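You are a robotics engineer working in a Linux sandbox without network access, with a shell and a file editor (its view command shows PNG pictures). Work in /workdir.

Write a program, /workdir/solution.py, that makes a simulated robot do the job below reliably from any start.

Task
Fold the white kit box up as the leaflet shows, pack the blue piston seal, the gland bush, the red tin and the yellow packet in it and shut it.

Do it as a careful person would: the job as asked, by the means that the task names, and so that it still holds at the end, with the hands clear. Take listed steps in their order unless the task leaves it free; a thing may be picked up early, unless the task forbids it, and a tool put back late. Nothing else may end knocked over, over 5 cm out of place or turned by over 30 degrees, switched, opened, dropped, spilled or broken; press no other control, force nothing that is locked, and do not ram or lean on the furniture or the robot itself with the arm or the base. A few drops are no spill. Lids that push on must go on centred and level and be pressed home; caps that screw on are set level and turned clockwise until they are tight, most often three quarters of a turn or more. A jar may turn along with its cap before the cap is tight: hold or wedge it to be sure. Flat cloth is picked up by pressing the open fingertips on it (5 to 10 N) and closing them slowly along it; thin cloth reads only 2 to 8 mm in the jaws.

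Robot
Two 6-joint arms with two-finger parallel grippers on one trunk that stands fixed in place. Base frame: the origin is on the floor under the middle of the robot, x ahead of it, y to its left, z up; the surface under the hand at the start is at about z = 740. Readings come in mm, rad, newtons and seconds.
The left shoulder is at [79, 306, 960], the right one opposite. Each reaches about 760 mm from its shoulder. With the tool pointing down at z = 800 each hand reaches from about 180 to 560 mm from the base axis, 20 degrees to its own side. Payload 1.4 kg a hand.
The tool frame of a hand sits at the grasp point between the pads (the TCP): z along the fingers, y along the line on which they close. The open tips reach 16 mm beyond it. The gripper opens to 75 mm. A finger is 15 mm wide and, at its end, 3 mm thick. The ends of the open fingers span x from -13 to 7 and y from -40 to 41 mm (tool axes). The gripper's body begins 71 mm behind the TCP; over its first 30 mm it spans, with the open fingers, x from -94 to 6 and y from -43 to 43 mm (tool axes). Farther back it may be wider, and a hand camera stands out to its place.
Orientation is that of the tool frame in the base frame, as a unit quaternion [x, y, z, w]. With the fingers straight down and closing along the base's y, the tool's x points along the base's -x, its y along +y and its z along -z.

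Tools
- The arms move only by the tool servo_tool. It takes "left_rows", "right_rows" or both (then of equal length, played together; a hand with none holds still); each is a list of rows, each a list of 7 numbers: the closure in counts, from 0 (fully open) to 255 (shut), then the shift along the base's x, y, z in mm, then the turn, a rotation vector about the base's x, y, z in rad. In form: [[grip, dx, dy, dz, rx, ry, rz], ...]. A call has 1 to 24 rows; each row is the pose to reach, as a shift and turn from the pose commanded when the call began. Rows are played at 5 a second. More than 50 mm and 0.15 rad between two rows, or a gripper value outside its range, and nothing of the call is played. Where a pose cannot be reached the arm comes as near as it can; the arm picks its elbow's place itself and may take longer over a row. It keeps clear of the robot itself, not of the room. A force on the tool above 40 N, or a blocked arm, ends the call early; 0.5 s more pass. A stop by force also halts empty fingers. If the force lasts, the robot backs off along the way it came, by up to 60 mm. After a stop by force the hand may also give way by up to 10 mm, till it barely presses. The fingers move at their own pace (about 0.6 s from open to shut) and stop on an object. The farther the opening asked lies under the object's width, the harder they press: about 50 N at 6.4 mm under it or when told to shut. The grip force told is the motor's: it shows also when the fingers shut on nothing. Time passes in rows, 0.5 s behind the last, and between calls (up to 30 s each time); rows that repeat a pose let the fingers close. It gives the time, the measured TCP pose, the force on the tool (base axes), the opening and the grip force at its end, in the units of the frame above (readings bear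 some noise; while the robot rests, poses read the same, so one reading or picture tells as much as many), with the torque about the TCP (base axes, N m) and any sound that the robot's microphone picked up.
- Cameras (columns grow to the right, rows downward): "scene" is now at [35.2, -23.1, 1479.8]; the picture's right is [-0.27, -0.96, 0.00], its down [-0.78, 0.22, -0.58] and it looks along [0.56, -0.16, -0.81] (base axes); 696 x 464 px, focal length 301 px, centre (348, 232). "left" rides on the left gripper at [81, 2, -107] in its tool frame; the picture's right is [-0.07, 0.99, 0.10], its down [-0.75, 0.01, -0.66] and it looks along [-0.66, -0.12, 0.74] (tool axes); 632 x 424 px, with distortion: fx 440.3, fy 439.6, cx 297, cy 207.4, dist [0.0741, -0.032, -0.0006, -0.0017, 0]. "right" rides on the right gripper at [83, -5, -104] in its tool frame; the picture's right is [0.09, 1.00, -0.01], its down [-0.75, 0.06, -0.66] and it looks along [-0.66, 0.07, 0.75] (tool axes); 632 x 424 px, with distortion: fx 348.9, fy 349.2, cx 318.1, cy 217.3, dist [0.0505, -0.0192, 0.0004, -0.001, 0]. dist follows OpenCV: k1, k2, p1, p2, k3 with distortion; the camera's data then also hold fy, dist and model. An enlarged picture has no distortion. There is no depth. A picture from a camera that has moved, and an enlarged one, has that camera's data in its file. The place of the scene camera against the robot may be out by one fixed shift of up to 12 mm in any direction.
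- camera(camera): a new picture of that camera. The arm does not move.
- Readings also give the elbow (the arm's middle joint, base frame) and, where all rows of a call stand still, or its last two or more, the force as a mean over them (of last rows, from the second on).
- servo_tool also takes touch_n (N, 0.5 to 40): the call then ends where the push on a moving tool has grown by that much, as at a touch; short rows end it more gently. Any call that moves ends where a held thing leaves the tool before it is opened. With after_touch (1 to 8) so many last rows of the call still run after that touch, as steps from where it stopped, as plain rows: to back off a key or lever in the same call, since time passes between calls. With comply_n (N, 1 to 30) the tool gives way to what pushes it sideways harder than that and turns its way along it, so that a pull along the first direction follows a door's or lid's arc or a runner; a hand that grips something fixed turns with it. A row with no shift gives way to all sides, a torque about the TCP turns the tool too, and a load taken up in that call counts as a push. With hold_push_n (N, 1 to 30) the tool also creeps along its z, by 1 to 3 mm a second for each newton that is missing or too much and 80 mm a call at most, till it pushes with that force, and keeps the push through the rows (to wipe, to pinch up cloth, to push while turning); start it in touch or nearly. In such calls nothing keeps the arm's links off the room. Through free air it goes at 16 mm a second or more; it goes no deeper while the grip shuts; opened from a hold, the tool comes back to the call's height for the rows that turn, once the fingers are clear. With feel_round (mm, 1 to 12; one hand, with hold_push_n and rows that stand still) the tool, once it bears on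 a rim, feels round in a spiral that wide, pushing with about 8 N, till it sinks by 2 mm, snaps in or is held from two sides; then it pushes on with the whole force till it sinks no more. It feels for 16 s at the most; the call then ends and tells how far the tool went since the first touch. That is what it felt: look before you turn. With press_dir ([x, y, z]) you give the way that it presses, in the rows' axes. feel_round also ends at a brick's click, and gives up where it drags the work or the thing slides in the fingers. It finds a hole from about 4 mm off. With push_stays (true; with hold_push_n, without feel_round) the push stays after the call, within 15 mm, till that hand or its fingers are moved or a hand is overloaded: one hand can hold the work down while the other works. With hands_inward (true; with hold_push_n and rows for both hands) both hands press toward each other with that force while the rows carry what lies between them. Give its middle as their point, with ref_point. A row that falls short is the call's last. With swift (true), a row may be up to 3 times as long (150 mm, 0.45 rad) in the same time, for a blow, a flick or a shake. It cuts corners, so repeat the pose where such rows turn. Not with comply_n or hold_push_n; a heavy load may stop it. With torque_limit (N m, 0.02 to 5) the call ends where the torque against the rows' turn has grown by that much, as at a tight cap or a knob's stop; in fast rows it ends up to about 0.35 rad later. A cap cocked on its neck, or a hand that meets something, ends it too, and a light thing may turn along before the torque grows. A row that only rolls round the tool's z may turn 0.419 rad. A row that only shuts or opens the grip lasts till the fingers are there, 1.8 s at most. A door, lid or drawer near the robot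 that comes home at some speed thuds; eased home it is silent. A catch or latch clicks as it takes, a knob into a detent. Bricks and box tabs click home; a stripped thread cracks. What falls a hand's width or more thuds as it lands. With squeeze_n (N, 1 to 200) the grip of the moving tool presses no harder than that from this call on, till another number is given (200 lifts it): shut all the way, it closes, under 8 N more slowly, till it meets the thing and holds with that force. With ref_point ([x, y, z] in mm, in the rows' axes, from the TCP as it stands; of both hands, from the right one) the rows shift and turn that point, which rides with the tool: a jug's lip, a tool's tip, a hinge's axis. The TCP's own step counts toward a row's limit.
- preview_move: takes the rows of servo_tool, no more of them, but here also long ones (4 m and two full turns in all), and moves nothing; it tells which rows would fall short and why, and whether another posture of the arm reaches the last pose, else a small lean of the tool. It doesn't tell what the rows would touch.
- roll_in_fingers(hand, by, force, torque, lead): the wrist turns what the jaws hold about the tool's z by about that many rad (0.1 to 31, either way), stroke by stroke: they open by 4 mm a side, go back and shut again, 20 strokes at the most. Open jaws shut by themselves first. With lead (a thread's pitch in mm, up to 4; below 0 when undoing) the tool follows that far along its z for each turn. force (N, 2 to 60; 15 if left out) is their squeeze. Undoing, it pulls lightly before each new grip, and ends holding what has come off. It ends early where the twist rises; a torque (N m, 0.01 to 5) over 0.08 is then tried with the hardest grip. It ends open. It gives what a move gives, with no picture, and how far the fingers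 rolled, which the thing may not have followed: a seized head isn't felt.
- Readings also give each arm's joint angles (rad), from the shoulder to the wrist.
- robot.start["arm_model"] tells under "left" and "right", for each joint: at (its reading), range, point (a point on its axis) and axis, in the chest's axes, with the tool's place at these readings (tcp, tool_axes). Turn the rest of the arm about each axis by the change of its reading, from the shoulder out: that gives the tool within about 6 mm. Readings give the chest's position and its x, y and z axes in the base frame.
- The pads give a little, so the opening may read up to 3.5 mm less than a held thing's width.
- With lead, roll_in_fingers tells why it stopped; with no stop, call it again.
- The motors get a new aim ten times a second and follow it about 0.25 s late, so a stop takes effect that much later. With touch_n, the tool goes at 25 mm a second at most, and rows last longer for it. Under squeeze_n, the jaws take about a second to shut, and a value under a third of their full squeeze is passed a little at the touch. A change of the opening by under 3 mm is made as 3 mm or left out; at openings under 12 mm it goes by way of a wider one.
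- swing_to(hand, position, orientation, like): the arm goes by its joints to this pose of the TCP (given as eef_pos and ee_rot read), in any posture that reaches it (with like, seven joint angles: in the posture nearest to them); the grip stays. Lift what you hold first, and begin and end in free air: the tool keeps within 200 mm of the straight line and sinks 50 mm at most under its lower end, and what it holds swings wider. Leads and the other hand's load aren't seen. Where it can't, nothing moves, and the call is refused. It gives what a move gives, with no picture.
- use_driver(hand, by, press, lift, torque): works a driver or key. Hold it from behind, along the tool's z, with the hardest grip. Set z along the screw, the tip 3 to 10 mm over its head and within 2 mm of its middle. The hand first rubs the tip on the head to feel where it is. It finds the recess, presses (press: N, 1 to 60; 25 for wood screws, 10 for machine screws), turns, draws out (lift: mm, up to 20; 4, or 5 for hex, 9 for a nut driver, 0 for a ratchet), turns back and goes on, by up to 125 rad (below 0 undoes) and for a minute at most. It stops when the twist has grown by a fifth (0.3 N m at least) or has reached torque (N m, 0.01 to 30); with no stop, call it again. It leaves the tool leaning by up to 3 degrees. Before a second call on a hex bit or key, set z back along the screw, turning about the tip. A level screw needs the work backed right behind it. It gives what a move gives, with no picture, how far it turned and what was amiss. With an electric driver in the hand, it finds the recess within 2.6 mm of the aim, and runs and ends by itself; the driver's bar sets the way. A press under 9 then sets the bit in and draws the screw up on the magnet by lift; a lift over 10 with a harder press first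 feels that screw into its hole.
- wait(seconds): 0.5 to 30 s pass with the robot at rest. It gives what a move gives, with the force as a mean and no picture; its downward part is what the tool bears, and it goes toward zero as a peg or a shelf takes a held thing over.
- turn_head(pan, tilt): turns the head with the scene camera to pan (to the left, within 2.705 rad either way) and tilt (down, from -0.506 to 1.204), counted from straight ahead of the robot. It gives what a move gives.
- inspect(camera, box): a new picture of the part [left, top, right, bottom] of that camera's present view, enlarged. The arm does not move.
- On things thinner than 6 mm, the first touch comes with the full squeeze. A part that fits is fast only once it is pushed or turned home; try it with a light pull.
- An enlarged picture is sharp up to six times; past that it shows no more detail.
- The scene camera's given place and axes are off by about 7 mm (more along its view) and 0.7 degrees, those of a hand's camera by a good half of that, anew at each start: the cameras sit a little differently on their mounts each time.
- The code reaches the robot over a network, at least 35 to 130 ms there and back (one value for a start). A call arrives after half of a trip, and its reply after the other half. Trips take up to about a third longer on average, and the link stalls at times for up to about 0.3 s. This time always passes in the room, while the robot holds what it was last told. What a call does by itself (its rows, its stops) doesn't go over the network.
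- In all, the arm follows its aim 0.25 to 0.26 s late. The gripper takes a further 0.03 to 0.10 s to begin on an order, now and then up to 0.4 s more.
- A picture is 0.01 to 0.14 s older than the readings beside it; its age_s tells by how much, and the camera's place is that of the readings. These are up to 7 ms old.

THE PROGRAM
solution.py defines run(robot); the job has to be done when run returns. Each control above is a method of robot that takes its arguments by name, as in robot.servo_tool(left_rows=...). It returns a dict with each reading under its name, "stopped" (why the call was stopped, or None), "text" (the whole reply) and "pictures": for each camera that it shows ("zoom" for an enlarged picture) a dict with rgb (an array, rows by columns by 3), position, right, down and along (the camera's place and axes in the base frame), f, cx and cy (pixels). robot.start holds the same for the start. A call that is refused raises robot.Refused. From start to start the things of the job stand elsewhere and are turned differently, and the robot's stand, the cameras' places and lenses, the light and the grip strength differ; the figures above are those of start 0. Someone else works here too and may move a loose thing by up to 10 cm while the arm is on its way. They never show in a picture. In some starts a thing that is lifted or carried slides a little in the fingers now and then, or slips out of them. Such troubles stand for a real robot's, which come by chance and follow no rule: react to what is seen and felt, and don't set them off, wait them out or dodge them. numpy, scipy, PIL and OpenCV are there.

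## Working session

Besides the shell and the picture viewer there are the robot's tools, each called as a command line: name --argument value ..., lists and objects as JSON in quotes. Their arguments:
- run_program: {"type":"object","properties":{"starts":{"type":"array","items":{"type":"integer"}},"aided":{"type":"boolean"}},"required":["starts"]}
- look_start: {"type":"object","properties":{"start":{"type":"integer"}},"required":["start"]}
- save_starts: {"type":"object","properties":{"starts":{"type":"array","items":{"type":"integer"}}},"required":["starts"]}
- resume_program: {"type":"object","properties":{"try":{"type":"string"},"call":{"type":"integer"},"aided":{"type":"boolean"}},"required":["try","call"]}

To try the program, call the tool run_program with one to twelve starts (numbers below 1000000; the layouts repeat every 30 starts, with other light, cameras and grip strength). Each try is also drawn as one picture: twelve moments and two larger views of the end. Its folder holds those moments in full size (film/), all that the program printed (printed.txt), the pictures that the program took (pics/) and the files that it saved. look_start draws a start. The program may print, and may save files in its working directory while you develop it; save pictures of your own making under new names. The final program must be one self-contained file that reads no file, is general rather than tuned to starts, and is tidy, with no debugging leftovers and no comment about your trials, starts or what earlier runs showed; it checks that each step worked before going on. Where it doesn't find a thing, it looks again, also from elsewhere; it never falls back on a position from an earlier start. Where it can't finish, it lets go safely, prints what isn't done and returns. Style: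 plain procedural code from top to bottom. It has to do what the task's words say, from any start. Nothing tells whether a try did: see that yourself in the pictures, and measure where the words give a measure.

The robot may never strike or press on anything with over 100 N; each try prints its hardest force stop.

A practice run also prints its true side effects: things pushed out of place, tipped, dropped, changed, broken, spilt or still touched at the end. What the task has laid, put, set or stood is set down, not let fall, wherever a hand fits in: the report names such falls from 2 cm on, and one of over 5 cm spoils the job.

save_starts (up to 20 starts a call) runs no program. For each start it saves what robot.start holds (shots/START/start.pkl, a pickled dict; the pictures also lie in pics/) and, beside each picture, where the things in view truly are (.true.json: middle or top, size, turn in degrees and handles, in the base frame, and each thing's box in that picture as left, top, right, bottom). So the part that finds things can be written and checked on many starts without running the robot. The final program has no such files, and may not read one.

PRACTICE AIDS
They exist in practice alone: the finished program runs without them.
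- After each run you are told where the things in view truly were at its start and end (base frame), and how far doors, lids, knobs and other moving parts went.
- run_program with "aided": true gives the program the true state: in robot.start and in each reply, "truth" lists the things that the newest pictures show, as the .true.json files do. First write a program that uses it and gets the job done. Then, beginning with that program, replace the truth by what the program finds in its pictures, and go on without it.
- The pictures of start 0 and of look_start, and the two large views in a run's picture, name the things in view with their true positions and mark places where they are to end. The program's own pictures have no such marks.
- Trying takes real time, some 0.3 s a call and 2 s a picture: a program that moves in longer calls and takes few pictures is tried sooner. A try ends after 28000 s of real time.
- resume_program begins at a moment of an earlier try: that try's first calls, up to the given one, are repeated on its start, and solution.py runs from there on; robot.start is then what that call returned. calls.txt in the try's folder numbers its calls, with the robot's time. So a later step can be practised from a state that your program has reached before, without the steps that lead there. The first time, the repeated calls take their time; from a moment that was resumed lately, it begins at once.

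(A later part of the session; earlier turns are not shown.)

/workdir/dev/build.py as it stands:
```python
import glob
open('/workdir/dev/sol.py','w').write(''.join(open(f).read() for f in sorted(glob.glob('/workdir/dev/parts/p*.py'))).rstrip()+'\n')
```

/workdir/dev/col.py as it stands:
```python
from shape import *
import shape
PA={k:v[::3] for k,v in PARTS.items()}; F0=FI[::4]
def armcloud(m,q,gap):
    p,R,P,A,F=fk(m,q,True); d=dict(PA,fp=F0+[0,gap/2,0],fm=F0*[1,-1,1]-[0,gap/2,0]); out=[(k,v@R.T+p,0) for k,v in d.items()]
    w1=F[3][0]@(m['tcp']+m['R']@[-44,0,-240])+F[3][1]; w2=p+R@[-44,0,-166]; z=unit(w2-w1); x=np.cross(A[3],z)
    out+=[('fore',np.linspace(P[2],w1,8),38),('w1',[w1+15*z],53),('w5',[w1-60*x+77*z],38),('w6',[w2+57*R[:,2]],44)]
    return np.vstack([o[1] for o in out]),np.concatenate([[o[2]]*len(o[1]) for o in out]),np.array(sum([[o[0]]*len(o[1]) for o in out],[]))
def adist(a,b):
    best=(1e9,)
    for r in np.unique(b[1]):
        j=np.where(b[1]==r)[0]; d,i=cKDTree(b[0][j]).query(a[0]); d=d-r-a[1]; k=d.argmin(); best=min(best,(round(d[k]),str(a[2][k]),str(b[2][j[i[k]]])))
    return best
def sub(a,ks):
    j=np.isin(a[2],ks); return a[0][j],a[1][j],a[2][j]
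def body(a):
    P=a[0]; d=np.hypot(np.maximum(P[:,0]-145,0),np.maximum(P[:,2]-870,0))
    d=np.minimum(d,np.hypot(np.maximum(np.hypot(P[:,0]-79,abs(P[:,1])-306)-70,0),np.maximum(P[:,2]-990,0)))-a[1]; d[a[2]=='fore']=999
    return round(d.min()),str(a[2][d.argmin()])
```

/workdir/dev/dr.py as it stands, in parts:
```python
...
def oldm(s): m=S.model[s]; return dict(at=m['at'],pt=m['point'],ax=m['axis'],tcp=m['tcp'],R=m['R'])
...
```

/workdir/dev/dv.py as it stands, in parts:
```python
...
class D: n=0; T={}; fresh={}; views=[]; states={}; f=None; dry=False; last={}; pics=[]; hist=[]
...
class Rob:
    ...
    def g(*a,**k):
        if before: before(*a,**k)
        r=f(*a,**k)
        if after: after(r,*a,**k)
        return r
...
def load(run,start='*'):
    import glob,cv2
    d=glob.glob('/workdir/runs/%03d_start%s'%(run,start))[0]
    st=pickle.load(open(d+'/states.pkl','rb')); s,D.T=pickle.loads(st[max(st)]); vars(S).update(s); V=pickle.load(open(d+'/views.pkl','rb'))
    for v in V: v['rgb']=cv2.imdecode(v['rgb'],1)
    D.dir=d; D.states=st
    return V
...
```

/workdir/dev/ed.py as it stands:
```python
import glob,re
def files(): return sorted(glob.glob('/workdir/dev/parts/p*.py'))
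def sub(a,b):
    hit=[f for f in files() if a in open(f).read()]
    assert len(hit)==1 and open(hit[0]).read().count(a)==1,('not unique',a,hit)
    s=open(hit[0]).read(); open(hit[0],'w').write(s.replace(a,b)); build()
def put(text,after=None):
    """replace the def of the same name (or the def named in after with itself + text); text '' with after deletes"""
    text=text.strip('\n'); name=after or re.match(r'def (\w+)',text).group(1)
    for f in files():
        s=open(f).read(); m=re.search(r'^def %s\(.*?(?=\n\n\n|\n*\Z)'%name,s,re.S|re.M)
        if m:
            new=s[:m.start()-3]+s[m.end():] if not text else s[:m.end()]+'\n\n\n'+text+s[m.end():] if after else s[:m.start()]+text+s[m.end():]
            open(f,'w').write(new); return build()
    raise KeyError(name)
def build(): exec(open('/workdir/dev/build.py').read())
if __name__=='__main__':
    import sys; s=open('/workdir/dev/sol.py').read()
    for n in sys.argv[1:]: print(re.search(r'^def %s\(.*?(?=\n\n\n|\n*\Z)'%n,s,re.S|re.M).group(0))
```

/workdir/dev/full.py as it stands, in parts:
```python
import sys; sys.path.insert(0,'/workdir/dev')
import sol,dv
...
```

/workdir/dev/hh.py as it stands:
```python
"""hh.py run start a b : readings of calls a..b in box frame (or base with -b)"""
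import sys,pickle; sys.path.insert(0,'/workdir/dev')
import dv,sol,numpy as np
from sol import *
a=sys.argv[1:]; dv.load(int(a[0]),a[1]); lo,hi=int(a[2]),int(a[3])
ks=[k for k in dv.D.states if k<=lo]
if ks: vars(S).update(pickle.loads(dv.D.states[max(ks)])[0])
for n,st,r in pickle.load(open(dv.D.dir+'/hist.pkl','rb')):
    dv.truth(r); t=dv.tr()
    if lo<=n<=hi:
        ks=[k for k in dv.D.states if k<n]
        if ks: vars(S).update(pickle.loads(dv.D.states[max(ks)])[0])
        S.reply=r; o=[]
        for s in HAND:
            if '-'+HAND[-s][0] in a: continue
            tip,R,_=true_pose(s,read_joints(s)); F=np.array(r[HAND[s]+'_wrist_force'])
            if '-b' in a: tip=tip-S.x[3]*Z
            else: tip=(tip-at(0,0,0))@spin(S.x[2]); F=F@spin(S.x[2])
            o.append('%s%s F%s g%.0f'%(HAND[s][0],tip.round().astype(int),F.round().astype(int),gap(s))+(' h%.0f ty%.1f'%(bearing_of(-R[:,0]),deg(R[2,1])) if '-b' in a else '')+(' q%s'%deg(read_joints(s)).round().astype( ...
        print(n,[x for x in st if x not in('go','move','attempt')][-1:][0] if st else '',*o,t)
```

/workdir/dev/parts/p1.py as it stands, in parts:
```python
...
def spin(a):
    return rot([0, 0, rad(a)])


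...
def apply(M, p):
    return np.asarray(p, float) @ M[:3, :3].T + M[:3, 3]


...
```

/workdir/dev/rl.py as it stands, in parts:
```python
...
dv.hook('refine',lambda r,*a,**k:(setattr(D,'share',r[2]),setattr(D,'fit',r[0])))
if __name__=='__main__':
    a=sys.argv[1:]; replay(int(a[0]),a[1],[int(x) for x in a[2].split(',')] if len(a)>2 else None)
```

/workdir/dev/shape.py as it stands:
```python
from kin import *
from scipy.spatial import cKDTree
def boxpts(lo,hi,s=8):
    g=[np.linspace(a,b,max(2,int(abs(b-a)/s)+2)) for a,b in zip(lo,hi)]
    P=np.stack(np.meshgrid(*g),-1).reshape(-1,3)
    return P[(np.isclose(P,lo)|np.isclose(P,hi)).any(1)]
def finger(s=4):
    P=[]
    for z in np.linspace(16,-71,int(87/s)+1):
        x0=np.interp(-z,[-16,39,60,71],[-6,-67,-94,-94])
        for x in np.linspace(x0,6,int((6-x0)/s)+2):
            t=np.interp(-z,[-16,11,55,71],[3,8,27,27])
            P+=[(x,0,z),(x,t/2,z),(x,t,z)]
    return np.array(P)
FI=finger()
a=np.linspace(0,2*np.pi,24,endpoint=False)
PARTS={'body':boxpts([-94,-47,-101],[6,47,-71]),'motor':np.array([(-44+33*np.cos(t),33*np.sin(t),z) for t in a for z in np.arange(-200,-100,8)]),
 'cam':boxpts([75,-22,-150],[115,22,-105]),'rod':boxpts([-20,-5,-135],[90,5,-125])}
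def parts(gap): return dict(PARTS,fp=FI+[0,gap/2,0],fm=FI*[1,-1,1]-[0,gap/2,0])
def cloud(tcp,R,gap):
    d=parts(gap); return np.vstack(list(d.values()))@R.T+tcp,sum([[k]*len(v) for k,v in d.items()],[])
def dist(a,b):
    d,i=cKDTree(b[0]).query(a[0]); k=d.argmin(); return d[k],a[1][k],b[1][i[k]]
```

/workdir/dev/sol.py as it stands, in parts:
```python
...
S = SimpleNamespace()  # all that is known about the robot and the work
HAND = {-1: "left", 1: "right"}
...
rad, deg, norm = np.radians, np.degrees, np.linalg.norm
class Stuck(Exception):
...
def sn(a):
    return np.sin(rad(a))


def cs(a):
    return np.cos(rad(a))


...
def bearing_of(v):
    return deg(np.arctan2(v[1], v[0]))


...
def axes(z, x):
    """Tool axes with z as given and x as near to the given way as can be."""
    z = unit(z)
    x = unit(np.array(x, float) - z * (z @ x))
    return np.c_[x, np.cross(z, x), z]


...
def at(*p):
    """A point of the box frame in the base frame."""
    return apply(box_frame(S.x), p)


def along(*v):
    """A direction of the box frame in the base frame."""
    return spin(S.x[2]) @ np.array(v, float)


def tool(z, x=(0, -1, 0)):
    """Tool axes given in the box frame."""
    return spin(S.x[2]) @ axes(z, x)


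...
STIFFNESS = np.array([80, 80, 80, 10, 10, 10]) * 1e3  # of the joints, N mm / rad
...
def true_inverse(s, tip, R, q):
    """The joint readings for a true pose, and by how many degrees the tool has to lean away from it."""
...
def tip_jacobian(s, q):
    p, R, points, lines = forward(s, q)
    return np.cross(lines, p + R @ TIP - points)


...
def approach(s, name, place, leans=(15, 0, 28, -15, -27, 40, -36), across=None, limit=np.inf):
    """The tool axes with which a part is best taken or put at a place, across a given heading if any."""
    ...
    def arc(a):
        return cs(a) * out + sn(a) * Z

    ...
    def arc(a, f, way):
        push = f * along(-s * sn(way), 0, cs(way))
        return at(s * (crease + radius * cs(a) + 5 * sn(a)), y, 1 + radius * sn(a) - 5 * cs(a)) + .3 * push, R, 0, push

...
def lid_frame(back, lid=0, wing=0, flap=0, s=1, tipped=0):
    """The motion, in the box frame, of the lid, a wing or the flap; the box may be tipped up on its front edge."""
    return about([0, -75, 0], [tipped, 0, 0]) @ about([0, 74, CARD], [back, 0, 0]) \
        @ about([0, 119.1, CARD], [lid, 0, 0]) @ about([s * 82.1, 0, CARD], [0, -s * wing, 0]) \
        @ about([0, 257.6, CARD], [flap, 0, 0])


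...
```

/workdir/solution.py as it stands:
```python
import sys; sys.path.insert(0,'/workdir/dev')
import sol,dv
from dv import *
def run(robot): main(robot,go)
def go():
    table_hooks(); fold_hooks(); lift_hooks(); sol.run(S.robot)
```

```bash
cd /workdir && cat > /tmp/cl.py <<'E'
import sys,pickle; sys.path.insert(0,'/workdir/dev')
import dv,sol,numpy as np,dr
from sol import *
from col import *
def clr(P):
    q={};qc={};g={}
    for s,(tip,R,gp,push) in P.items():
        q[s],lean=true_inverse(s,tip,R,S.arm[s]['q']); q[s],lean=true_inverse(s,tip,R,q[s]); qc[s]=q[s]+tip_jacobian(s,q[s])@push/STIFFNESS; g[s]=gp
    A={s:armcloud(dr.oldm(s),q[s],g[s]) for s in HAND}; C={s:armcloud(dr.oldm(s),qc[s],g[s]) for s in HAND}; ks=['w1','w5','w6','cam','fore']
    return adist(A[-1],A[1]),adist(sub(C[-1],ks),sub(C[1],ks)),adist(C[-1],C[1]),adist(C[-1],A[1])
def poses(hx=15,hy=8,out=38,ahead=0,turn=25,lx=18,inward=11,up=3,fold=5,s=-1,F=25):
    k=-s; H=(at(k*hx,hy,4),tool([-k*sn(out),sn(ahead),-cs(out)],[k*sn(turn),-cs(turn),0]),0,along(0,-3,-F))
    o=along(0,-1,0); arc=lambda a:cs(a)*o+sn(a)*Z
    L=(at(s*lx,-74,0)-22*arc(-9)+93.5*arc(fold),axes(-arc(81),along(s,0,0)),44,up*arc(fold+90)-inward*arc(fold))
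    return {k:H,s:L}
if __name__=='__main__':
  for st,n in ((7,331),(10,317),(9,346),(2,291),(1,408),(18,349)):
    dv.load(83,st); vars(S).update(pickle.loads(dv.D.states[n])[0])
    print(st,S.x[:3],clr(poses(inward=0,up=0))[1:],'\n   ',clr(poses())[1:])
E
python3 /tmp/cl.py
```

```text
7 [436.3   7.4 -86.7] ((43, 'w5', 'fore'), (43, 'w5', 'fore'), (35, 'fp', 'cam')) 
    ((17, 'w5', 'fore'), (17, 'w5', 'fore'), (33, 'fp', 'cam'))
10 [430.7  -2.6 -88. ] ((42, 'w5', 'fore'), (42, 'w5', 'fore'), (22, 'fp', 'cam')) 
    ((14, 'w5', 'fore'), (14, 'w5', 'fore'), (23, 'fp', 'cam'))
9 [435.    0.8 -92.9] ((54, 'w5', 'fore'), (54, 'w5', 'fore'), (23, 'fp', 'cam')) 
    ((27, 'w5', 'fore'), (27, 'w5', 'fore'), (24, 'fp', 'cam'))
2 [440.7  -0.8 -91.6] ((44, 'w5', 'fore'), (44, 'w5', 'fore'), (37, 'fp', 'cam')) 
    ((21, 'w5', 'fore'), (21, 'w5', 'fore'), (35, 'fp', 'cam'))
1 [429.7   6.2 -93.1] ((51, 'w5', 'fore'), (51, 'w5', 'fore'), (33, 'fp', 'cam')) 
    ((26, 'w5', 'fore'), (25, 'fp', 'w1'), (26, 'fp', 'cam'))
18 [ 420.7 -124.5 -102.2] ((73, 'w5', 'fore'), (60, 'fp', 'cam'), (31, 'fp', 'cam')) 
    ((39, 'w5', 'fore'), (39, 'w5', 'fore'), (33, 'fp', 'cam'))
```

```bash
cd /workdir && cat > /tmp/cl2.py <<'E'
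import sys; sys.path.insert(0,'/tmp')
from cl import *
dv.load(83,10); vars(S).update(pickle.loads(dv.D.states[317])[0])
for kw in [{},dict(out=44),dict(out=50),dict(ahead=-6),dict(ahead=-12),dict(turn=0),dict(turn=-25),dict(turn=50),dict(hx=30),dict(hy=28),dict(out=42,ahead=-6,turn=0),dict(out=40,ahead=-6,turn=0,hy=25),dict(out=40,ahead=-8,turn=10,hy=25,hx=5)]:
    P=poses(**kw); a=clr(P); b=clr(poses(fold=30,inward=13,up=5,**kw)); tip,R,g,push=P[1]; q,l=true_inverse(1,tip,R,S.arm[1]['q']); q,l=true_inverse(1,tip,R,q)
    print(kw,a[0],a[1],b[0],b[1],deg(q).round(),deg(q+tip_jacobian(1,q)@push/STIFFNESS).round()[2:5],round(l))
E
python3 /tmp/cl2.py; python3 dev/ed.py choose_place work_room
```

```text
{} (22, 'fp', 'cam') (14, 'w5', 'fore') (39, 'fp', 'cam') (4, 'w5', 'fore') [24. 55. 84. 22. 57.  9.] [89. 30. 70.] 0
{'out': 44} (30, 'fp', 'cam') (22, 'w5', 'fore') (49, 'w5', 'fore') (16, 'w5', 'fore') [22. 56. 87. 17. 51. 10.] [92. 25. 66.] 0
{'out': 50} (38, 'fp', 'cam') (30, 'w5', 'fore') (54, 'w5', 'fore') (27, 'w5', 'fore') [21. 57. 89. 12. 45. 13.] [94. 20. 62.] 0
{'ahead': -6} (32, 'fp', 'cam') (18, 'w5', 'fore') (44, 'fp', 'cam') (8, 'w5', 'fore') [24. 61. 73. 35. 54.  5.] [77. 39. 69.] 0
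{'ahead': -12} (45, 'fp', 'cam') (16, 'w5', 'fore') (41, 'w5', 'fore') (11, 'w5', 'fore') [24. 68. 59. 49. 52.  0.] [63. 48. 67.] 0
{'turn': 0} (6, 'fp', 'cam') (21, 'w5', 'fore') (7, 'fp', 'cam') (13, 'w5', 'fore') [23. 57. 84. 22. 57. 27.] [89. 29. 71.] 0
{'turn': -25} (8, 'fp', 'cam') (26, 'w5', 'fore') (4, 'fp', 'cam') (21, 'w5', 'fore') [21. 57. 86. 21. 56. 46.] [91. 28. 73.] 0
{'turn': 50} (61, 'fp', 'cam') (5, 'w5', 'fore') (37, 'w5', 'fore') (-5, 'w5', 'fore') [ 26.  53.  86.  21.  58. -12.] [91. 30. 68.] 0
{'hx': 30} (35, 'fp', 'cam') (25, 'w5', 'fore') (51, 'fp', 'cam') (15, 'w5', 'fore') [23. 55. 86. 23. 57.  7.] [90. 30. 70.] 0
{'hy': 28} (33, 'fp', 'cam') (19, 'w5', 'fore') (46, 'fp', 'cam') (11, 'w5', 'fore') [23. 59. 76. 27. 57.  8.] [81. 34. 70.] 0
{'out': 42, 'ahead': -6, 'turn': 0} (20, 'fp', 'cam') (29, 'w5', 'fore') (17, 'fp', 'cam') (21, 'w5', 'fore') [21. 63. 75. 32. 50. 22.] [79. 35. 67.] 0
{'out': 40, 'ahead': -6, 'turn': 0, 'hy': 25} (36, 'fp', 'cam') (28, 'w5', 'fore') (25, 'fp', 'cam') (23, 'w5', 'fore') [21. 66. 66. 38. 52. 21.] [70. 41. 69.] 0
{'out': 40, 'ahead': -8, 'turn': 10, 'hy': 25, 'hx': 5} (38, 'fp', 'cam') (19, 'w5', 'fore') (31, 'fp', 'cam') (16, 'w5', 'fore') [23. 69. 60. 43. 52. 14.] [64. 45. 68.] 0
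def choose_place():
    """The pose nearest to the middle between the arms at which the blank lies clear on the table."""
    poses = np.stack(np.meshgrid([420, 430, 440, 452], np.arange(-130, 70, 10), np.arange(-102, -77, 3)), -1)
    lid, front = EDGES[EDGES[:, 2] > 0, 1:3], [(-48, -180), (48, -170)]
    return min(poses.reshape(-1, 3).astype(float), key=lambda pose: (((pose - [430, 0, -90]) / [12, 22, 3]) ** 2).sum()
               + 2 * max(0, 22 - S.top[cells(placed(pose, lid))].min()) + max(0, 12 - S.top[cells(placed(pose, front))].min()))
def work_room(pose, front=-190):
    return covered([placed(pose, mirrored([(150, front), (178, front + 70), (178, 230), (90, 300)]))])
```

```bash
cd /workdir && python3 dev/hh.py 83 3 951 1000 | cut -c1-170; python3 dev/hh.py 83 9 779 826 | cut -c1-170; python3 dev/ed.py look_closely approach pick put check_grip hand_for see_parts find_parts
```

```text
952 shut_lid l[-184  -11   79] F[2 1 0] g55 r[ 68 -72  52] F[ 2 -1 16] g0 [352, -47, -84, 0] 
954 shut_lid l[-184  -11   79] F[2 3 0] g55 r[ 68 -72  51] F[ 2  0 17] g0 [352, -47, -84, 0] T90 I90
956 shut_lid l[-43 186 152] F[-2 -4 -1] g64 r[ 68 -72  51] F[ 1  1 18] g0 [352, -47, -84, 0] 
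958 shut_lid l[-20 216  70] F[-2 -3  1] g64 r[ 68 -72  51] F[ 1  0 17] g0 [352, -47, -84, 0] B29
960 shut_lid l[-20 150 129] F[2 4 0] g64 r[ 68 -72  51] F[ 2  0 18] g0 [351, -47, -84, 0] B55 Lid1 Fl57
962 shut_lid l[-20  87 155] F[-1  0  0] g64 r[ 68 -72  51] F[ 1  0 18] g0 [351, -47, -84, 0] Lid4
964 shut_lid l[-22  34 160] F[2 3 0] g64 r[ 68 -72  51] F[ 1  0 17] g0 [351, -47, -84, 0] F90 Lid7
966 shut_lid l[-23   1 152] F[2 4 1] g64 r[ 68 -72  51] F[ 0  1 19] g0 [351, -47, -84, 0] Lid23
968 shut_lid l[-23 -30 133] F[2 3 0] g64 r[ 68 -72  51] F[ 2  0 17] g0 [351, -47, -84, 0] Lid41
970 shut_lid l[-20 -57 106] F[0 2 2] g64 r[ 68 -72  51] F[ 1  0 19] g0 [351, -47, -84, 0] Lid60
972 shut_lid l[-20 -57 105] F[0 1 1] g64 r[169 -50 109] F[-1 -2  0] g0 [351, -47, -84, 0] 
974 shut_lid l[-20 -57 105] F[1 0 2] g64 r[165  41 109] F[ 0 -5 -1] g0 [351, -47, -84, 0] 
976 shut_lid l[-20 -57 105] F[0 1 2] g64 r[-19  82  30] F[-1  4  0] g0 [351, -47, -84, 0] B90
978 shut_lid l[-21 -50  97] F[-2 -3  1] g48 r[-20  82  30] F[-1  3  0] g0 [350, -47, -84, 0] Lid64
980 shut_lid l[-18 -33  92] F[ 1 -2  2] g48 r[-19  77  29] F[1 3 0] g0 [350, -47, -84, 0] Lid69 Fl64
984 shut_lid l[-18 -33  90] F[ 1 -5  3] g49 r[-19  76  29] F[ 0  6 -2] g0 [350, -47, -85, 0] Fl69
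986 shut_lid l[-14 -37  76] F[-3 -8 11] g49 r[-20  75  29] F[-1 10 -2] g0 [350, -47, -85, 0] Lid76 Fl78
988 shut_lid l[ -6 -42  69] F[ -4 -10  12] g49 r[-20  75  29] F[ 0 10  1] g0 [350, -47, -84, 0] Fl80
990 shut_lid l[ -8 -43  68] F[-1 -1  3] g49 r[-18  82  29] F[-1  2 -2] g0 [350, -47, -84, 0] B88 Lid78 Fl76
992 shut_lid l[-18 -48  57] F[-1 -1  2] g65 r[-18  82  29] F[0 2 0] g0 [351, -45, -85, 0] B90 Lid84 Fl48
994 shut_lid l[-19 -48  53] F[-2 -1 10] g65 r[-18  78  29] F[-1  3 -2] g0 [351, -45, -85, 0] Lid87 Fl21
996 shut_lid l[-21 -47  50] F[-2 -2 18] g64 r[-19  77  29] F[-1  6 -3] g0 [351, -45, -85, 0] Fl1
998 shut_lid l[-21 -46  50] F[-3 -3 18] g64 r[160 115 148] F[ 0 -2 -1] g0 [351, -45, -85, 0] Lid90
1000 shut_lid l[-17 -48 132] F[ 0  0 -1] g65 r[161 115 148] F[ 0 -2  0] g0 [351, -45, -85, 0] Lid62 Fl24
780 shut_lid l[-329  -18  118] F[ 0 -1 -1] g51 r[ 69 -74  51] F[ 4  0 16] g0 [350, -1, -91, 0] 
782 shut_lid l[-329  -18  118] F[ 1 -2 -1] g51 r[ 69 -75  51] F[ 2 -2 22] g0 [350, -1, -91, 0] 
784 shut_lid l[-79 167 161] F[-2 -3  0] g63 r[ 69 -75  51] F[ 3  0 20] g0 [350, -1, -91, 0] 
786 shut_lid l[-22 205  74] F[-2 -4  0] g66 r[ 69 -75  51] F[ 2  0 19] g0 [350, -1, -91, 0] B33
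788 shut_lid l[-21 150 129] F[1 3 0] g66 r[ 69 -75  51] F[ 2  0 21] g0 [350, -1, -91, 0] B55 Lid2
790 shut_lid l[-22  90 157] F[2 3 1] g66 r[ 69 -75  51] F[ 1 -1 20] g0 [350, -1, -91, 0] Lid5
792 shut_lid l[-22  34 161] F[1 3 0] g66 r[ 69 -75  51] F[ 2  0 20] g0 [350, -1, -91, 0] Lid6
794 shut_lid l[-23   1 153] F[1 4 0] g66 r[ 69 -75  51] F[ 2 -2 19] g0 [350, -1, -91, 0] Lid23
796 shut_lid l[-24 -28 135] F[1 3 0] g66 r[ 69 -75  51] F[ 2  0 19] g0 [350, -1, -91, 0] Lid40
798 shut_lid l[-22 -57 104] F[0 3 1] g66 r[ 69 -75  51] F[ 1  0 20] g0 [350, 0, -91, 0] Lid62
800 shut_lid l[-22 -57 104] F[0 2 2] g66 r[171 -50 108] F[-1 -1  1] g0 [350, 0, -91, 0] 
802 shut_lid l[-22 -57 104] F[1 3 1] g66 r[167  48 107] F[ 0 -3  0] g0 [350, 0, -91, 0] 
804 shut_lid l[-22 -57 104] F[0 2 1] g66 r[-16  82  27] F[-1  2  0] g0 [348, 0, -91, 0] B90
806 shut_lid l[-22 -52  98] F[-1 -1  0] g48 r[-17  81  27] F[-1  3  0] g0 [346, 0, -90, 0] Lid65
808 shut_lid l[-23 -39  91] F[ 1 -3  3] g48 r[-16  77  27] F[-1  3 -1] g0 [345, 0, -90, 0] Fl86
810 shut_lid l[-24 -29  82] F[ 0 -9  4] g48 r[-16  73  27] F[ 0 10 -1] g0 [345, 0, -91, 0] Lid68 Fl115
812 shut_lid l[-24 -34  68] F[-1 -6  2] g48 r[-16  73  26] F[0 9 1] g0 [345, 0, -91, 0] Lid77
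814 shut_lid l[-25 -36  53] F[ 0 -8  6] g48 r[-16  73  26] F[ 1 10  0] g0 [345, 1, -91, 0] Lid84
816 shut_lid l[-23 -37  57] F[-1 -1  2] g49 r[-16  80  27] F[-1  2 -1] g0 [345, 0, -91, 0] B88 Fl111
818 shut_lid l[-25 -48  54] F[-1 -2  2] g65 r[-16  81  27] F[-1  2 -1] g0 [336, 1, -90, 0] Lid91 Fl88
820 shut_lid l[-25 -50  50] F[-3  0 11] g65 r[-15  69  27] F[ 0  1 -1] g0 [336, 1, -90, 0] Lid94 Fl86
822 shut_lid l[-26 -53  49] F[-1  0 17] g65 r[-15  66  27] F[-1  4  0] g0 [336, 1, -90, 0] 
824 shut_lid l[-26 -52  49] F[-3  1 18] g65 r[162 112 147] F[ 0 -2 -1] g0 [336, 1, -90, 0] 
826 shut_lid l[-23 -49 129] F[-1 -2 -1] g65 r[163 113 147] F[ 0  0 -1] g0 [336, 1, -90, 0] 
def look_closely(s, name):
    """Hover near a part till the hand's camera shows it where it was expected."""
    for _ in range(3):
        place = S.parts[name]
        way = place[:2] - shoulder(s)
        short = max(0, norm(way) - 440)
        spot = np.maximum(place[:2] - short * unit(way), [195, -np.inf])
        R = approach(s, name, spot, (0, -15, -27, -36), None if short else long_side(name))
        if R is None:
            break
        R = upright(bearing_of(way)) if short else R
        tip = above(*spot, 70 + .2 * short)
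        go(s, *rise(s, 70))
        travel(s, tip + R[:, 0] * np.clip(trunk_room(s, tip, R), 0, 30), R, 75)
        S.parts[name] = see_parts(take(s), place[:2], (140, 140)).get(name, place)
        if S.parts[name] is place:
            break
        if norm(S.parts[name][:2] - place[:2]) < 20:
            return
    raise Stuck(f"the {name} is not where it was seen")
def approach(s, name, place, leans=(15, 0, 28, -15, -27, 40, -36), across=None, limit=np.inf):
    """The tool axes with which a part is best taken or put at a place, across a given heading if any."""
    tip, options = above(*place[:2], 5), []
    others = np.array([p[:2] for k, p in S.parts.items() if k != name]).reshape(-1, 2)
    free = np.minimum(S.top, -depth(covered(outlines(S.x)))) if angle("back") else S.top
    bearing = bearing_of(place[:2] - shoulder(s))
    for rank, lean in enumerate(leans):
        for turn in range(0, 360, 15):
            heading = turn + (bearing if across is None else across)
            R = upright(heading, lean)
            cost = 15 * rank + abs(wrap(heading - bearing)) / 4
            cost += 0 if across is None else [0, 50, 150, 400, 300, 200, 120][min(turn % 180, -turn % 180) // 15]
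            cost += np.clip(15 - free[cells(tip + CORNERS[::5] @ R.T)], 0, 60).sum() * (cs(heading) > -.2)
            cost += 4 * sum(np.maximum(45 - norm(others - (tip + k * R[:, 1])[:2], axis=1), 0).sum() for k in (-42, 42))
            options.append((cost, R))
    for cost, R in sorted(options, key=lambda option: option[0]):
        if cost < limit and all(trunk_room(s, p, R) > 0 and posture(s, p, R)[1] < 2 for p in (tip, tip + 35 * Z)):
            return R
def pick(s, name, R):
    """Set the open fingertips on the table round a part, raise them a little and grip it gently."""
    tip = above(*S.parts[name][:2], 0)
    travel(s, tip + 55 * Z, R, 75)
    go(s, (tip + 30 * Z, R), speed=12)
    settle(s)
    tip = aim(s)[0] - 30 * Z
    go(s, (tip, R), (tip, R, 75, -6 * Z), speed=10)
    tip[2] = tip_now(s)[2]
    go(s, (tip + 6 * Z, R), ramp=6)
    go(s, *[(tip + z * Z, R, 0) for z in (6, 6, 6, 6, 6, 6, 8, 10, 11, 12)], squeeze_n=9)
    check_grip(s, name)
    S.held[s] = name
def put(s, name, tip, R, height):
    """Carry a part at a height to its place, set it down and let go."""
    go(s, *rise(s, height), speed=20)
    travel(s, above(*tip[:2], height), R, speed=30)
    check_grip(s, name)
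    go(s, (tip + 24 * Z, R), speed=15)
    settle(s)
    go(s, (aim(s)[0] - 24 * Z, R), (aim(s)[0] - 24 * Z, R, 0, -2.5 * Z), speed=8)
    check_grip(s, name)
    go(s, *[(*aim(s), min(75, gap(s) + 14))] * 3, squeeze_n=200)
    del S.held[s]
    go(s, *rise(s, 75), speed=20)
    S.parts[name] = np.array([*tip[:2], bearing_of(R[:, 0])])
def check_grip(s, name):
    if not 24 < gap(s) < 68:
        raise Stuck(f"the {name} is not in the jaws")
def hand_for(name):
    return -1 if S.parts[name][1] > 0 else 1
def see_parts(view, middle=(440, 0), half=(330, 600)):
    """The loose parts that a view shows near a place: name: (x, y, heading of the long side, width)."""
    step = 1.25 if view["side"] else 2
    xy = np.stack(np.meshgrid(*[np.arange(m - h, m + h, step) for m, h in zip(middle, half)], indexing="ij"), -1)
    rgb, shows = plan_view(view, xy, 9)
    light = np.log(cv2.GaussianBlur(rgb, (0, 0), 1) + 12)
    r, g, b = np.moveaxis(light, 2, 0)
    bare = shows & (S.top[cells(xy)] > 15) & (depth(covered(outlines(S.x)))[cells(xy)] < -20)
    if bare.sum() < 300:
        bare = shows & (r - b >= np.median((r - b)[shows])) if shows.any() else ~shows
    table, square = np.median(light[bare], 0), np.ones((int(76 / step),) * 2)
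    ground = (np.ptp(light - table, axis=2) < .25) & (r > table[0] - .7) | (b > table[2] + .1)
    warm = np.max([k * (w - np.maximum(cv2.morphologyEx(w, cv2.MORPH_OPEN, square), table[0] - level))
                   for k, w, level in [(1.5, r - g, table[1]), (1, r - b, table[2])]], 0)
    eye, places, doubts = camera_pose(view, S.x)[0], [], []
    for colour in (warm, np.minimum(b - r, table[0] - r + .1)):
        seeds = cv2.GaussianBlur(np.clip(colour, 0, .6), (0, 0), 14 / step)
        for seed in np.argwhere((seeds > .06) & (seeds == cv2.dilate(seeds, disc(20 / step)))):
            away = norm(xy - xy[tuple(seed)], axis=2)
            strength = np.percentile(colour[away < 26], 80)
            mask = (colour > .42 * strength) & (away < 52)
            labels = label(morph(mask, cv2.MORPH_OPEN, 1))[0]
            mask = np.isin(labels, labels[away < 20]) & (labels > 0)
            if mask.sum() * step ** 2 < 350 or ground[abs(away - 52) < 6].mean() < .3:
                continue
            hull = cv2.convexHull(xy[mask].astype(np.float32))
            centre, size, turn = cv2.minAreaRect(hull)
            if any(norm(place[:2] - centre) < 25 for place in places):
                continue
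            sides = size - abs((centre - eye[:2]) @ spin(turn)[:2, :2]) * 14 / (eye[2] - S.x[TABLE])
            R, G, B = rgb[mask].mean(0)
            radius = norm(xy - centre, axis=2)
            looks = np.array([deg(np.arctan2(1.73 * (G - B), 2 * R - G - B)), strength,
                              np.percentile(r[radius < 20], 85) - np.percentile(r[radius < 9], 35),
                              min(size), cv2.contourArea(hull) / np.prod(size)])
            places.append(np.array([*centre, turn + 90 * sides.argmax(), *looks]))
            odd = np.clip(-S.top[cells(centre)] / 40, 0, 1.5) + 1 - shows[mask].mean()
            doubts.append([norm((looks - usual) / spread) + odd for usual, spread in PARTS.values()])
    doubts = np.vstack([*doubts, np.full((4, 4), 4.5)])
    return {list(PARTS)[k]: np.r_[places[i], doubts[i, k]] for i, k in zip(*linear_sum_assignment(doubts)) if i < len(places)}
def find_parts(names):
    """Look for parts on the table: from the head, then with the hands out of the way, then from the hands."""
    missing = set(names)
    for k, spot in enumerate([None, None, (75, 270, 100), (-20, 290, -110), (30, 300, 30), (-30, 330, -30), None]):
        if spot:
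            for s in HAND:
                travel(s, above(*shoulder(s), 170) + spin(-s * spot[0])[:, 0] * spot[1], upright(-s * spot[2], -20))
        elif k:
            clear_view(-1, 1)
        for s in HAND if spot else [0]:
            for name, place in see_parts(take(s)).items():
                if name in missing and all(norm(place[:2] - S.parts[n][:2]) > 30 for n in set(names) - missing):
                    S.parts[name] = place
                    missing.remove(name)
        if not missing:
            return
    raise Stuck(f"the {' and the '.join(missing)} cannot be found")
```

```bash
cd /workdir && cat dev/mont.py; python3 - <<'E'
import sys,pickle; sys.path.insert(0,'/workdir/dev')
import dv,sol,numpy as np,cv2
from sol import *
V=dv.load(83,14)
print([(v['n'],v['side']) for v in V if v['n']>940]); print(S.parts,S.packed)
W=[v for v in V if 955<v['n']<987]
ims=[cv2.resize(v['rgb'],(480,320)) for v in W][-6:]
while len(ims)%3: ims.append(ims[0]*0)
cv2.imwrite('/tmp/a.png',np.vstack([np.hstack(ims[i:i+3]) for i in range(0,len(ims),3)])[...,::-1])
E
python3 dev/hh.py 83 14 972 984 -b -l
```

```text
import numpy as np,cv2
def mont(ims,n,f='/tmp/a.png',s=1.0,labels=None):
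    ims=[cv2.resize(i,None,fx=s,fy=s,interpolation=cv2.INTER_AREA) for i in ims]
    h=max(i.shape[0] for i in ims); w=max(i.shape[1] for i in ims)
    W=np.zeros((h*((len(ims)+n-1)//n),w*n,3),np.uint8)
    for j,i in enumerate(ims):
        i=np.ascontiguousarray(i)
        if labels: cv2.putText(i,str(labels[j]),(4,16),0,0.5,(0,0,0),3); cv2.putText(i,str(labels[j]),(4,16),0,0.5,(0,255,0),1)
        W[(j//n)*h:(j//n)*h+i.shape[0],(j%n)*w:(j%n)*w+i.shape[1]]=i
    cv2.imwrite(f,W[...,::-1])
[(952, 0), (971, 0), (984, 0), (985, 0), (986, 0), (987, -1), (988, 1), (1039, 0), (1040, -1), (1041, 1)]
{'red tin': array([ 322. ,  -42.9, -177.4]), 'gland bush': array([ 376.7,   31.7, -177.4]), 'blue piston seal': array([ 380. ,  -39.2, -177.4]), 'yellow packet': array([198. , 320.5,  58. ,  45.4,   1. ,   0.3,  51.9,   1. ,   1.7])} {'yellow packet': array([-37.9,  30.6]), 'blue piston seal': array([37.5, 27.1]), 'red tin': array([ 38.2, -30.4]), 'gland bush': array([-34. ,  15.2])}
973 stand_back l[326 324 121] F[-2  0 -1] g52 h-0 ty-0.2 [352, -15, -88, 0] 
975 travel l[326 324 121] F[-2 -1  0] g52 h-0 ty-0.2 [352, -15, -88, 0] 
977 let_go l[327 323 122] F[0 0 0] g67 h-0 ty-0.2 [352, -15, -88, 0] 
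978 pack l[328 324 120] F[-1  0  0] g67 h-0 ty-0.3 [352, -15, -88, 0] 
980 let_go l[328 325 120] F[-2 -1  0] g67 h0 ty-0.3 [352, -15, -88, 0] 
981 pack l[328 325 120] F[-2  0  0] g67 h0 ty-0.3 [352, -15, -88, 0] 
983 clear_view l[221 521 219] F[-2 -3 -1] g67 h30 ty0.2 [352, -15, -88, 0] 
```

View /tmp/a.png

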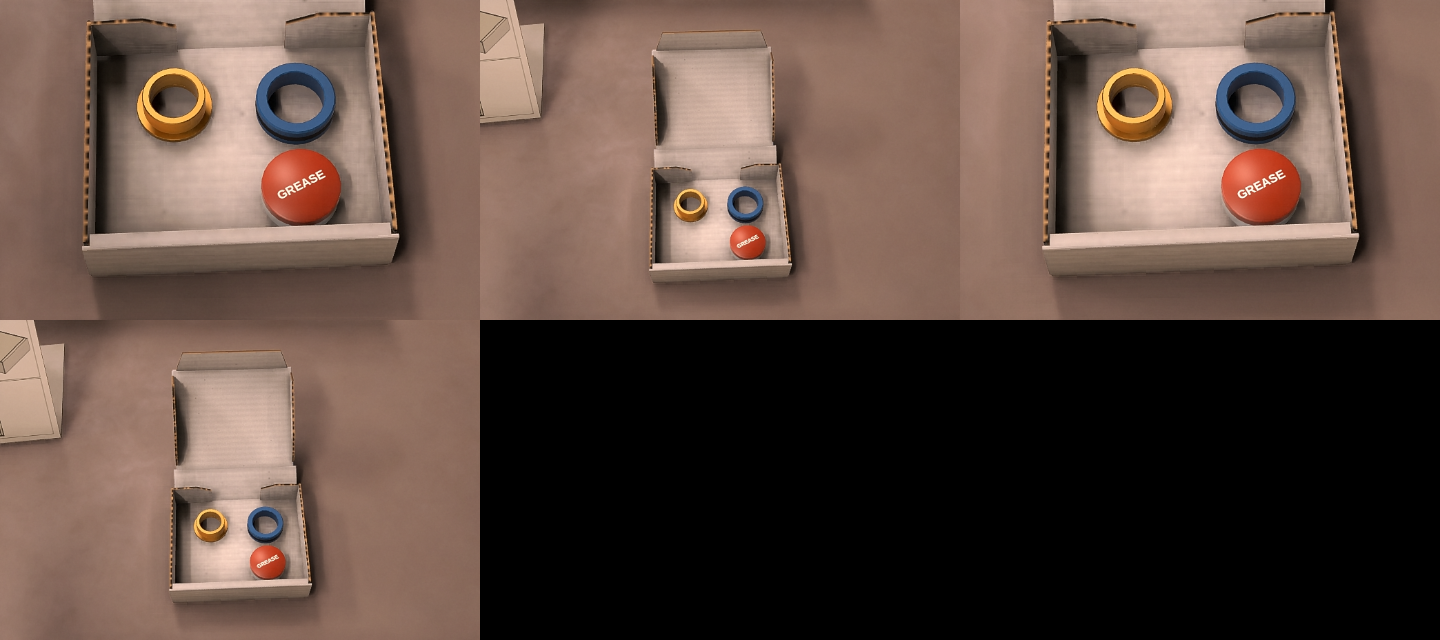

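```bash
cd /workdir && python3 dev/ed.py trunk_room posture travel shoulder long_side; grep -n "^CORNERS" -A3 dev/sol.py; python3 - <<'E'
import sys,pickle; sys.path.insert(0,'/workdir/dev')
import dv,sol,numpy as np,cv2
from sol import *
V=dv.load(83,14); vars(S).update(pickle.loads(dv.D.states[952])[0])
for p in [(198,320),(195,356),(210,320),(225,320),(240,320),(200,290),(205,250),(185,380)]:
    o=[]
    for leans in [(0,-15,-27,-36),(15,0,28,-15,-27,40,-36,-45)]:
        R=approach(-1,'yellow packet',np.array(p,float),leans,-120)
        o.append(None if R is None else (round(bearing_of(-R[:,0])),round(deg(np.arcsin(-R[2,0])))))
    print(p,o)
E
```

```text
def trunk_room(s, tip, R):
    """By how much a hand clears the robot's trunk and its shoulder."""
    P = tip + CORNERS @ R.T
    return min(norm(np.maximum(P * [1, -s, 1] - [145, 465, 870], 0), axis=1).min(),
               norm(P[:, :2] - shoulder(s), axis=1).min() - 90) - 28
def posture(s, tip, R):
    """Joint angles for a pose with the tool downward, and by how many degrees they miss its axes."""
    bearing = bearing_of(tip[:2] - 200 * R[:2, 2] - shoulder(s))
    roll = wrap(bearing - bearing_of(-R[:, 0]))
    return true_inverse(s, tip, R, rad([s * bearing, 25, 100, 55, 90, s * np.clip(roll, -110, 110)]))
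def travel(s, tip, R, opening=None, speed=45):
    """Swing a hand round its shoulder to a pose, keeping its height."""
    path, start, (goal, lean) = [], aim(s)[0], posture(s, tip, R)
    if lean > 30:
        raise Stuck(f"the {HAND[s]} hand cannot reach {tip.round()}")
    for u, q in zip(np.linspace(0, 1, 5)[1:], np.linspace(S.arm[s]["q"], goal, 5)[1:]):
        p, Q, _ = true_pose(s, q)
        p[2] = start[2] + (tip[2] - start[2]) * u
        while trunk_room(s, p, Q) < 0 and u < 1:
            p[0] += 10
        path.append((p, Q, opening))
    go(s, *path, speed=speed)
def shoulder(s):
    return S.model[s]["point"][0][:2]
def long_side(name):
    return S.parts[name][2] if name == "yellow packet" else None
944:CORNERS = np.array([(x, k * y, z) for k in (-1, 1)  # of the gripper's body and its camera, from the fingertips
945-                    for x, y, z in [(-94, 60, -80), (6, 60, -80), (115, 22, -121), (115, 22, -166), (7, 42, 0)]], float)
946-
947-
(198, 320) [None, (-15, -45)]
(195, 356) [(15, -36), (-15, -45)]
(210, 320) [(45, -36), (45, -36)]
(225, 320) [(60, -27), (60, -27)]
(240, 320) [(60, -15), (60, -15)]
(200, 290) [(0, -36), (-30, -45)]
(205, 250) [(-30, -36), (-30, -36)]
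(185, 380) [(0, -36), (0, -36)]
```

```bash
cd /workdir && cat > /tmp/cl3.py <<'E'
import sys; sys.path.insert(0,'/tmp')
from cl import *
s=-1
def P(step,x=20,sx=20,out=35,ah=-.1,cam=(1,0),lo=36):
    lid,y,lean,opening,push=step
    R = spin(S.x[2]) @ rot(rad([lean, 0, 0])) @ axes([-s * sn(lo), 0, -cs(lo)], [s, 0, 0])
    tip = apply(lid_frame(90, lid), [s * x, y, 0]) - opening / 2 * np.array([0, cs(lean), sn(lean)])
    return {s:(at(*tip), R, opening, along(0, *push)), -s:(at(s*sx,83,32),tool([s * sn(out), ah, -cs(out)], [-s*cam[0], cam[1], 0]),0,along(0,-push[0],0))}
for st,n in ((3,950),(9,778),(18,918),(14,988)):
  dv.load(83,st); vars(S).update(pickle.loads(dv.D.states[n])[0]); print(st,S.x[:3])
  for kw in [{},dict(sx=10),dict(out=42),dict(x=30),dict(ah=-.25),dict(ah=.1),dict(cam=(1,-.6)),dict(lo=42),dict(out=42,sx=12)][:9 if st==3 else 1]:
    print('  ',kw,*[clr(P(k,**kw))[:2] for k in [(66, 208, 4, 48, (8, -1.3)),(81, 208, 19, 48, (8, -2.5))]])
E
python3 /tmp/cl3.py
```

```text
3 [353.2 -51.9 -84.5]
   {} ((17, 'fp', 'body'), (18, 'w5', 'w1')) ((45, 'fp', 'body'), (33, 'w6', 'w6'))
   {'sx': 10} ((18, 'fp', 'body'), (26, 'w5', 'w1')) ((47, 'fp', 'body'), (39, 'w6', 'w6'))
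   {'out': 42} ((19, 'fp', 'body'), (34, 'w6', 'w6')) ((48, 'fp', 'body'), (44, 'w6', 'w6'))
   {'x': 30} ((17, 'fp', 'body'), (25, 'w5', 'w1')) ((47, 'fp', 'body'), (38, 'w6', 'w6'))
   {'ah': -0.25} ((37, 'fp', 'body'), (30, 'w5', 'fore')) ((64, 'fp', 'body'), (51, 'w6', 'w6'))
   {'ah': 0.1} ((-3, 'fp', 'w6'), (11, 'w6', 'w1')) ((19, 'fp', 'body'), (12, 'w6', 'w6'))
   {'cam': (1, -0.6)} ((42, 'fp', 'body'), (38, 'w5', 'fore')) ((57, 'fp', 'body'), (58, 'w6', 'w6'))
   {'lo': 42} ((17, 'fp', 'body'), (25, 'w6', 'w6')) ((46, 'fp', 'body'), (37, 'w6', 'w6'))
   {'out': 42, 'sx': 12} ((20, 'fp', 'body'), (40, 'w6', 'w6')) ((50, 'fp', 'body'), (49, 'w6', 'w6'))
9 [349.2  -1.9 -89.4]
   {} ((38, 'fp', 'body'), (40, 'w6', 'w1')) ((65, 'fp', 'body'), (59, 'w6', 'w6'))
18 [348.4 -70.1 -87.5]
   {} ((49, 'fp', 'body'), (54, 'w6', 'w6')) ((76, 'fp', 'body'), (72, 'w6', 'w6'))
14 [348.3  -5.6 -87.4]
   {} ((40, 'fp', 'body'), (46, 'w6', 'w1')) ((69, 'fp', 'body'), (65, 'w6', 'w6'))
```

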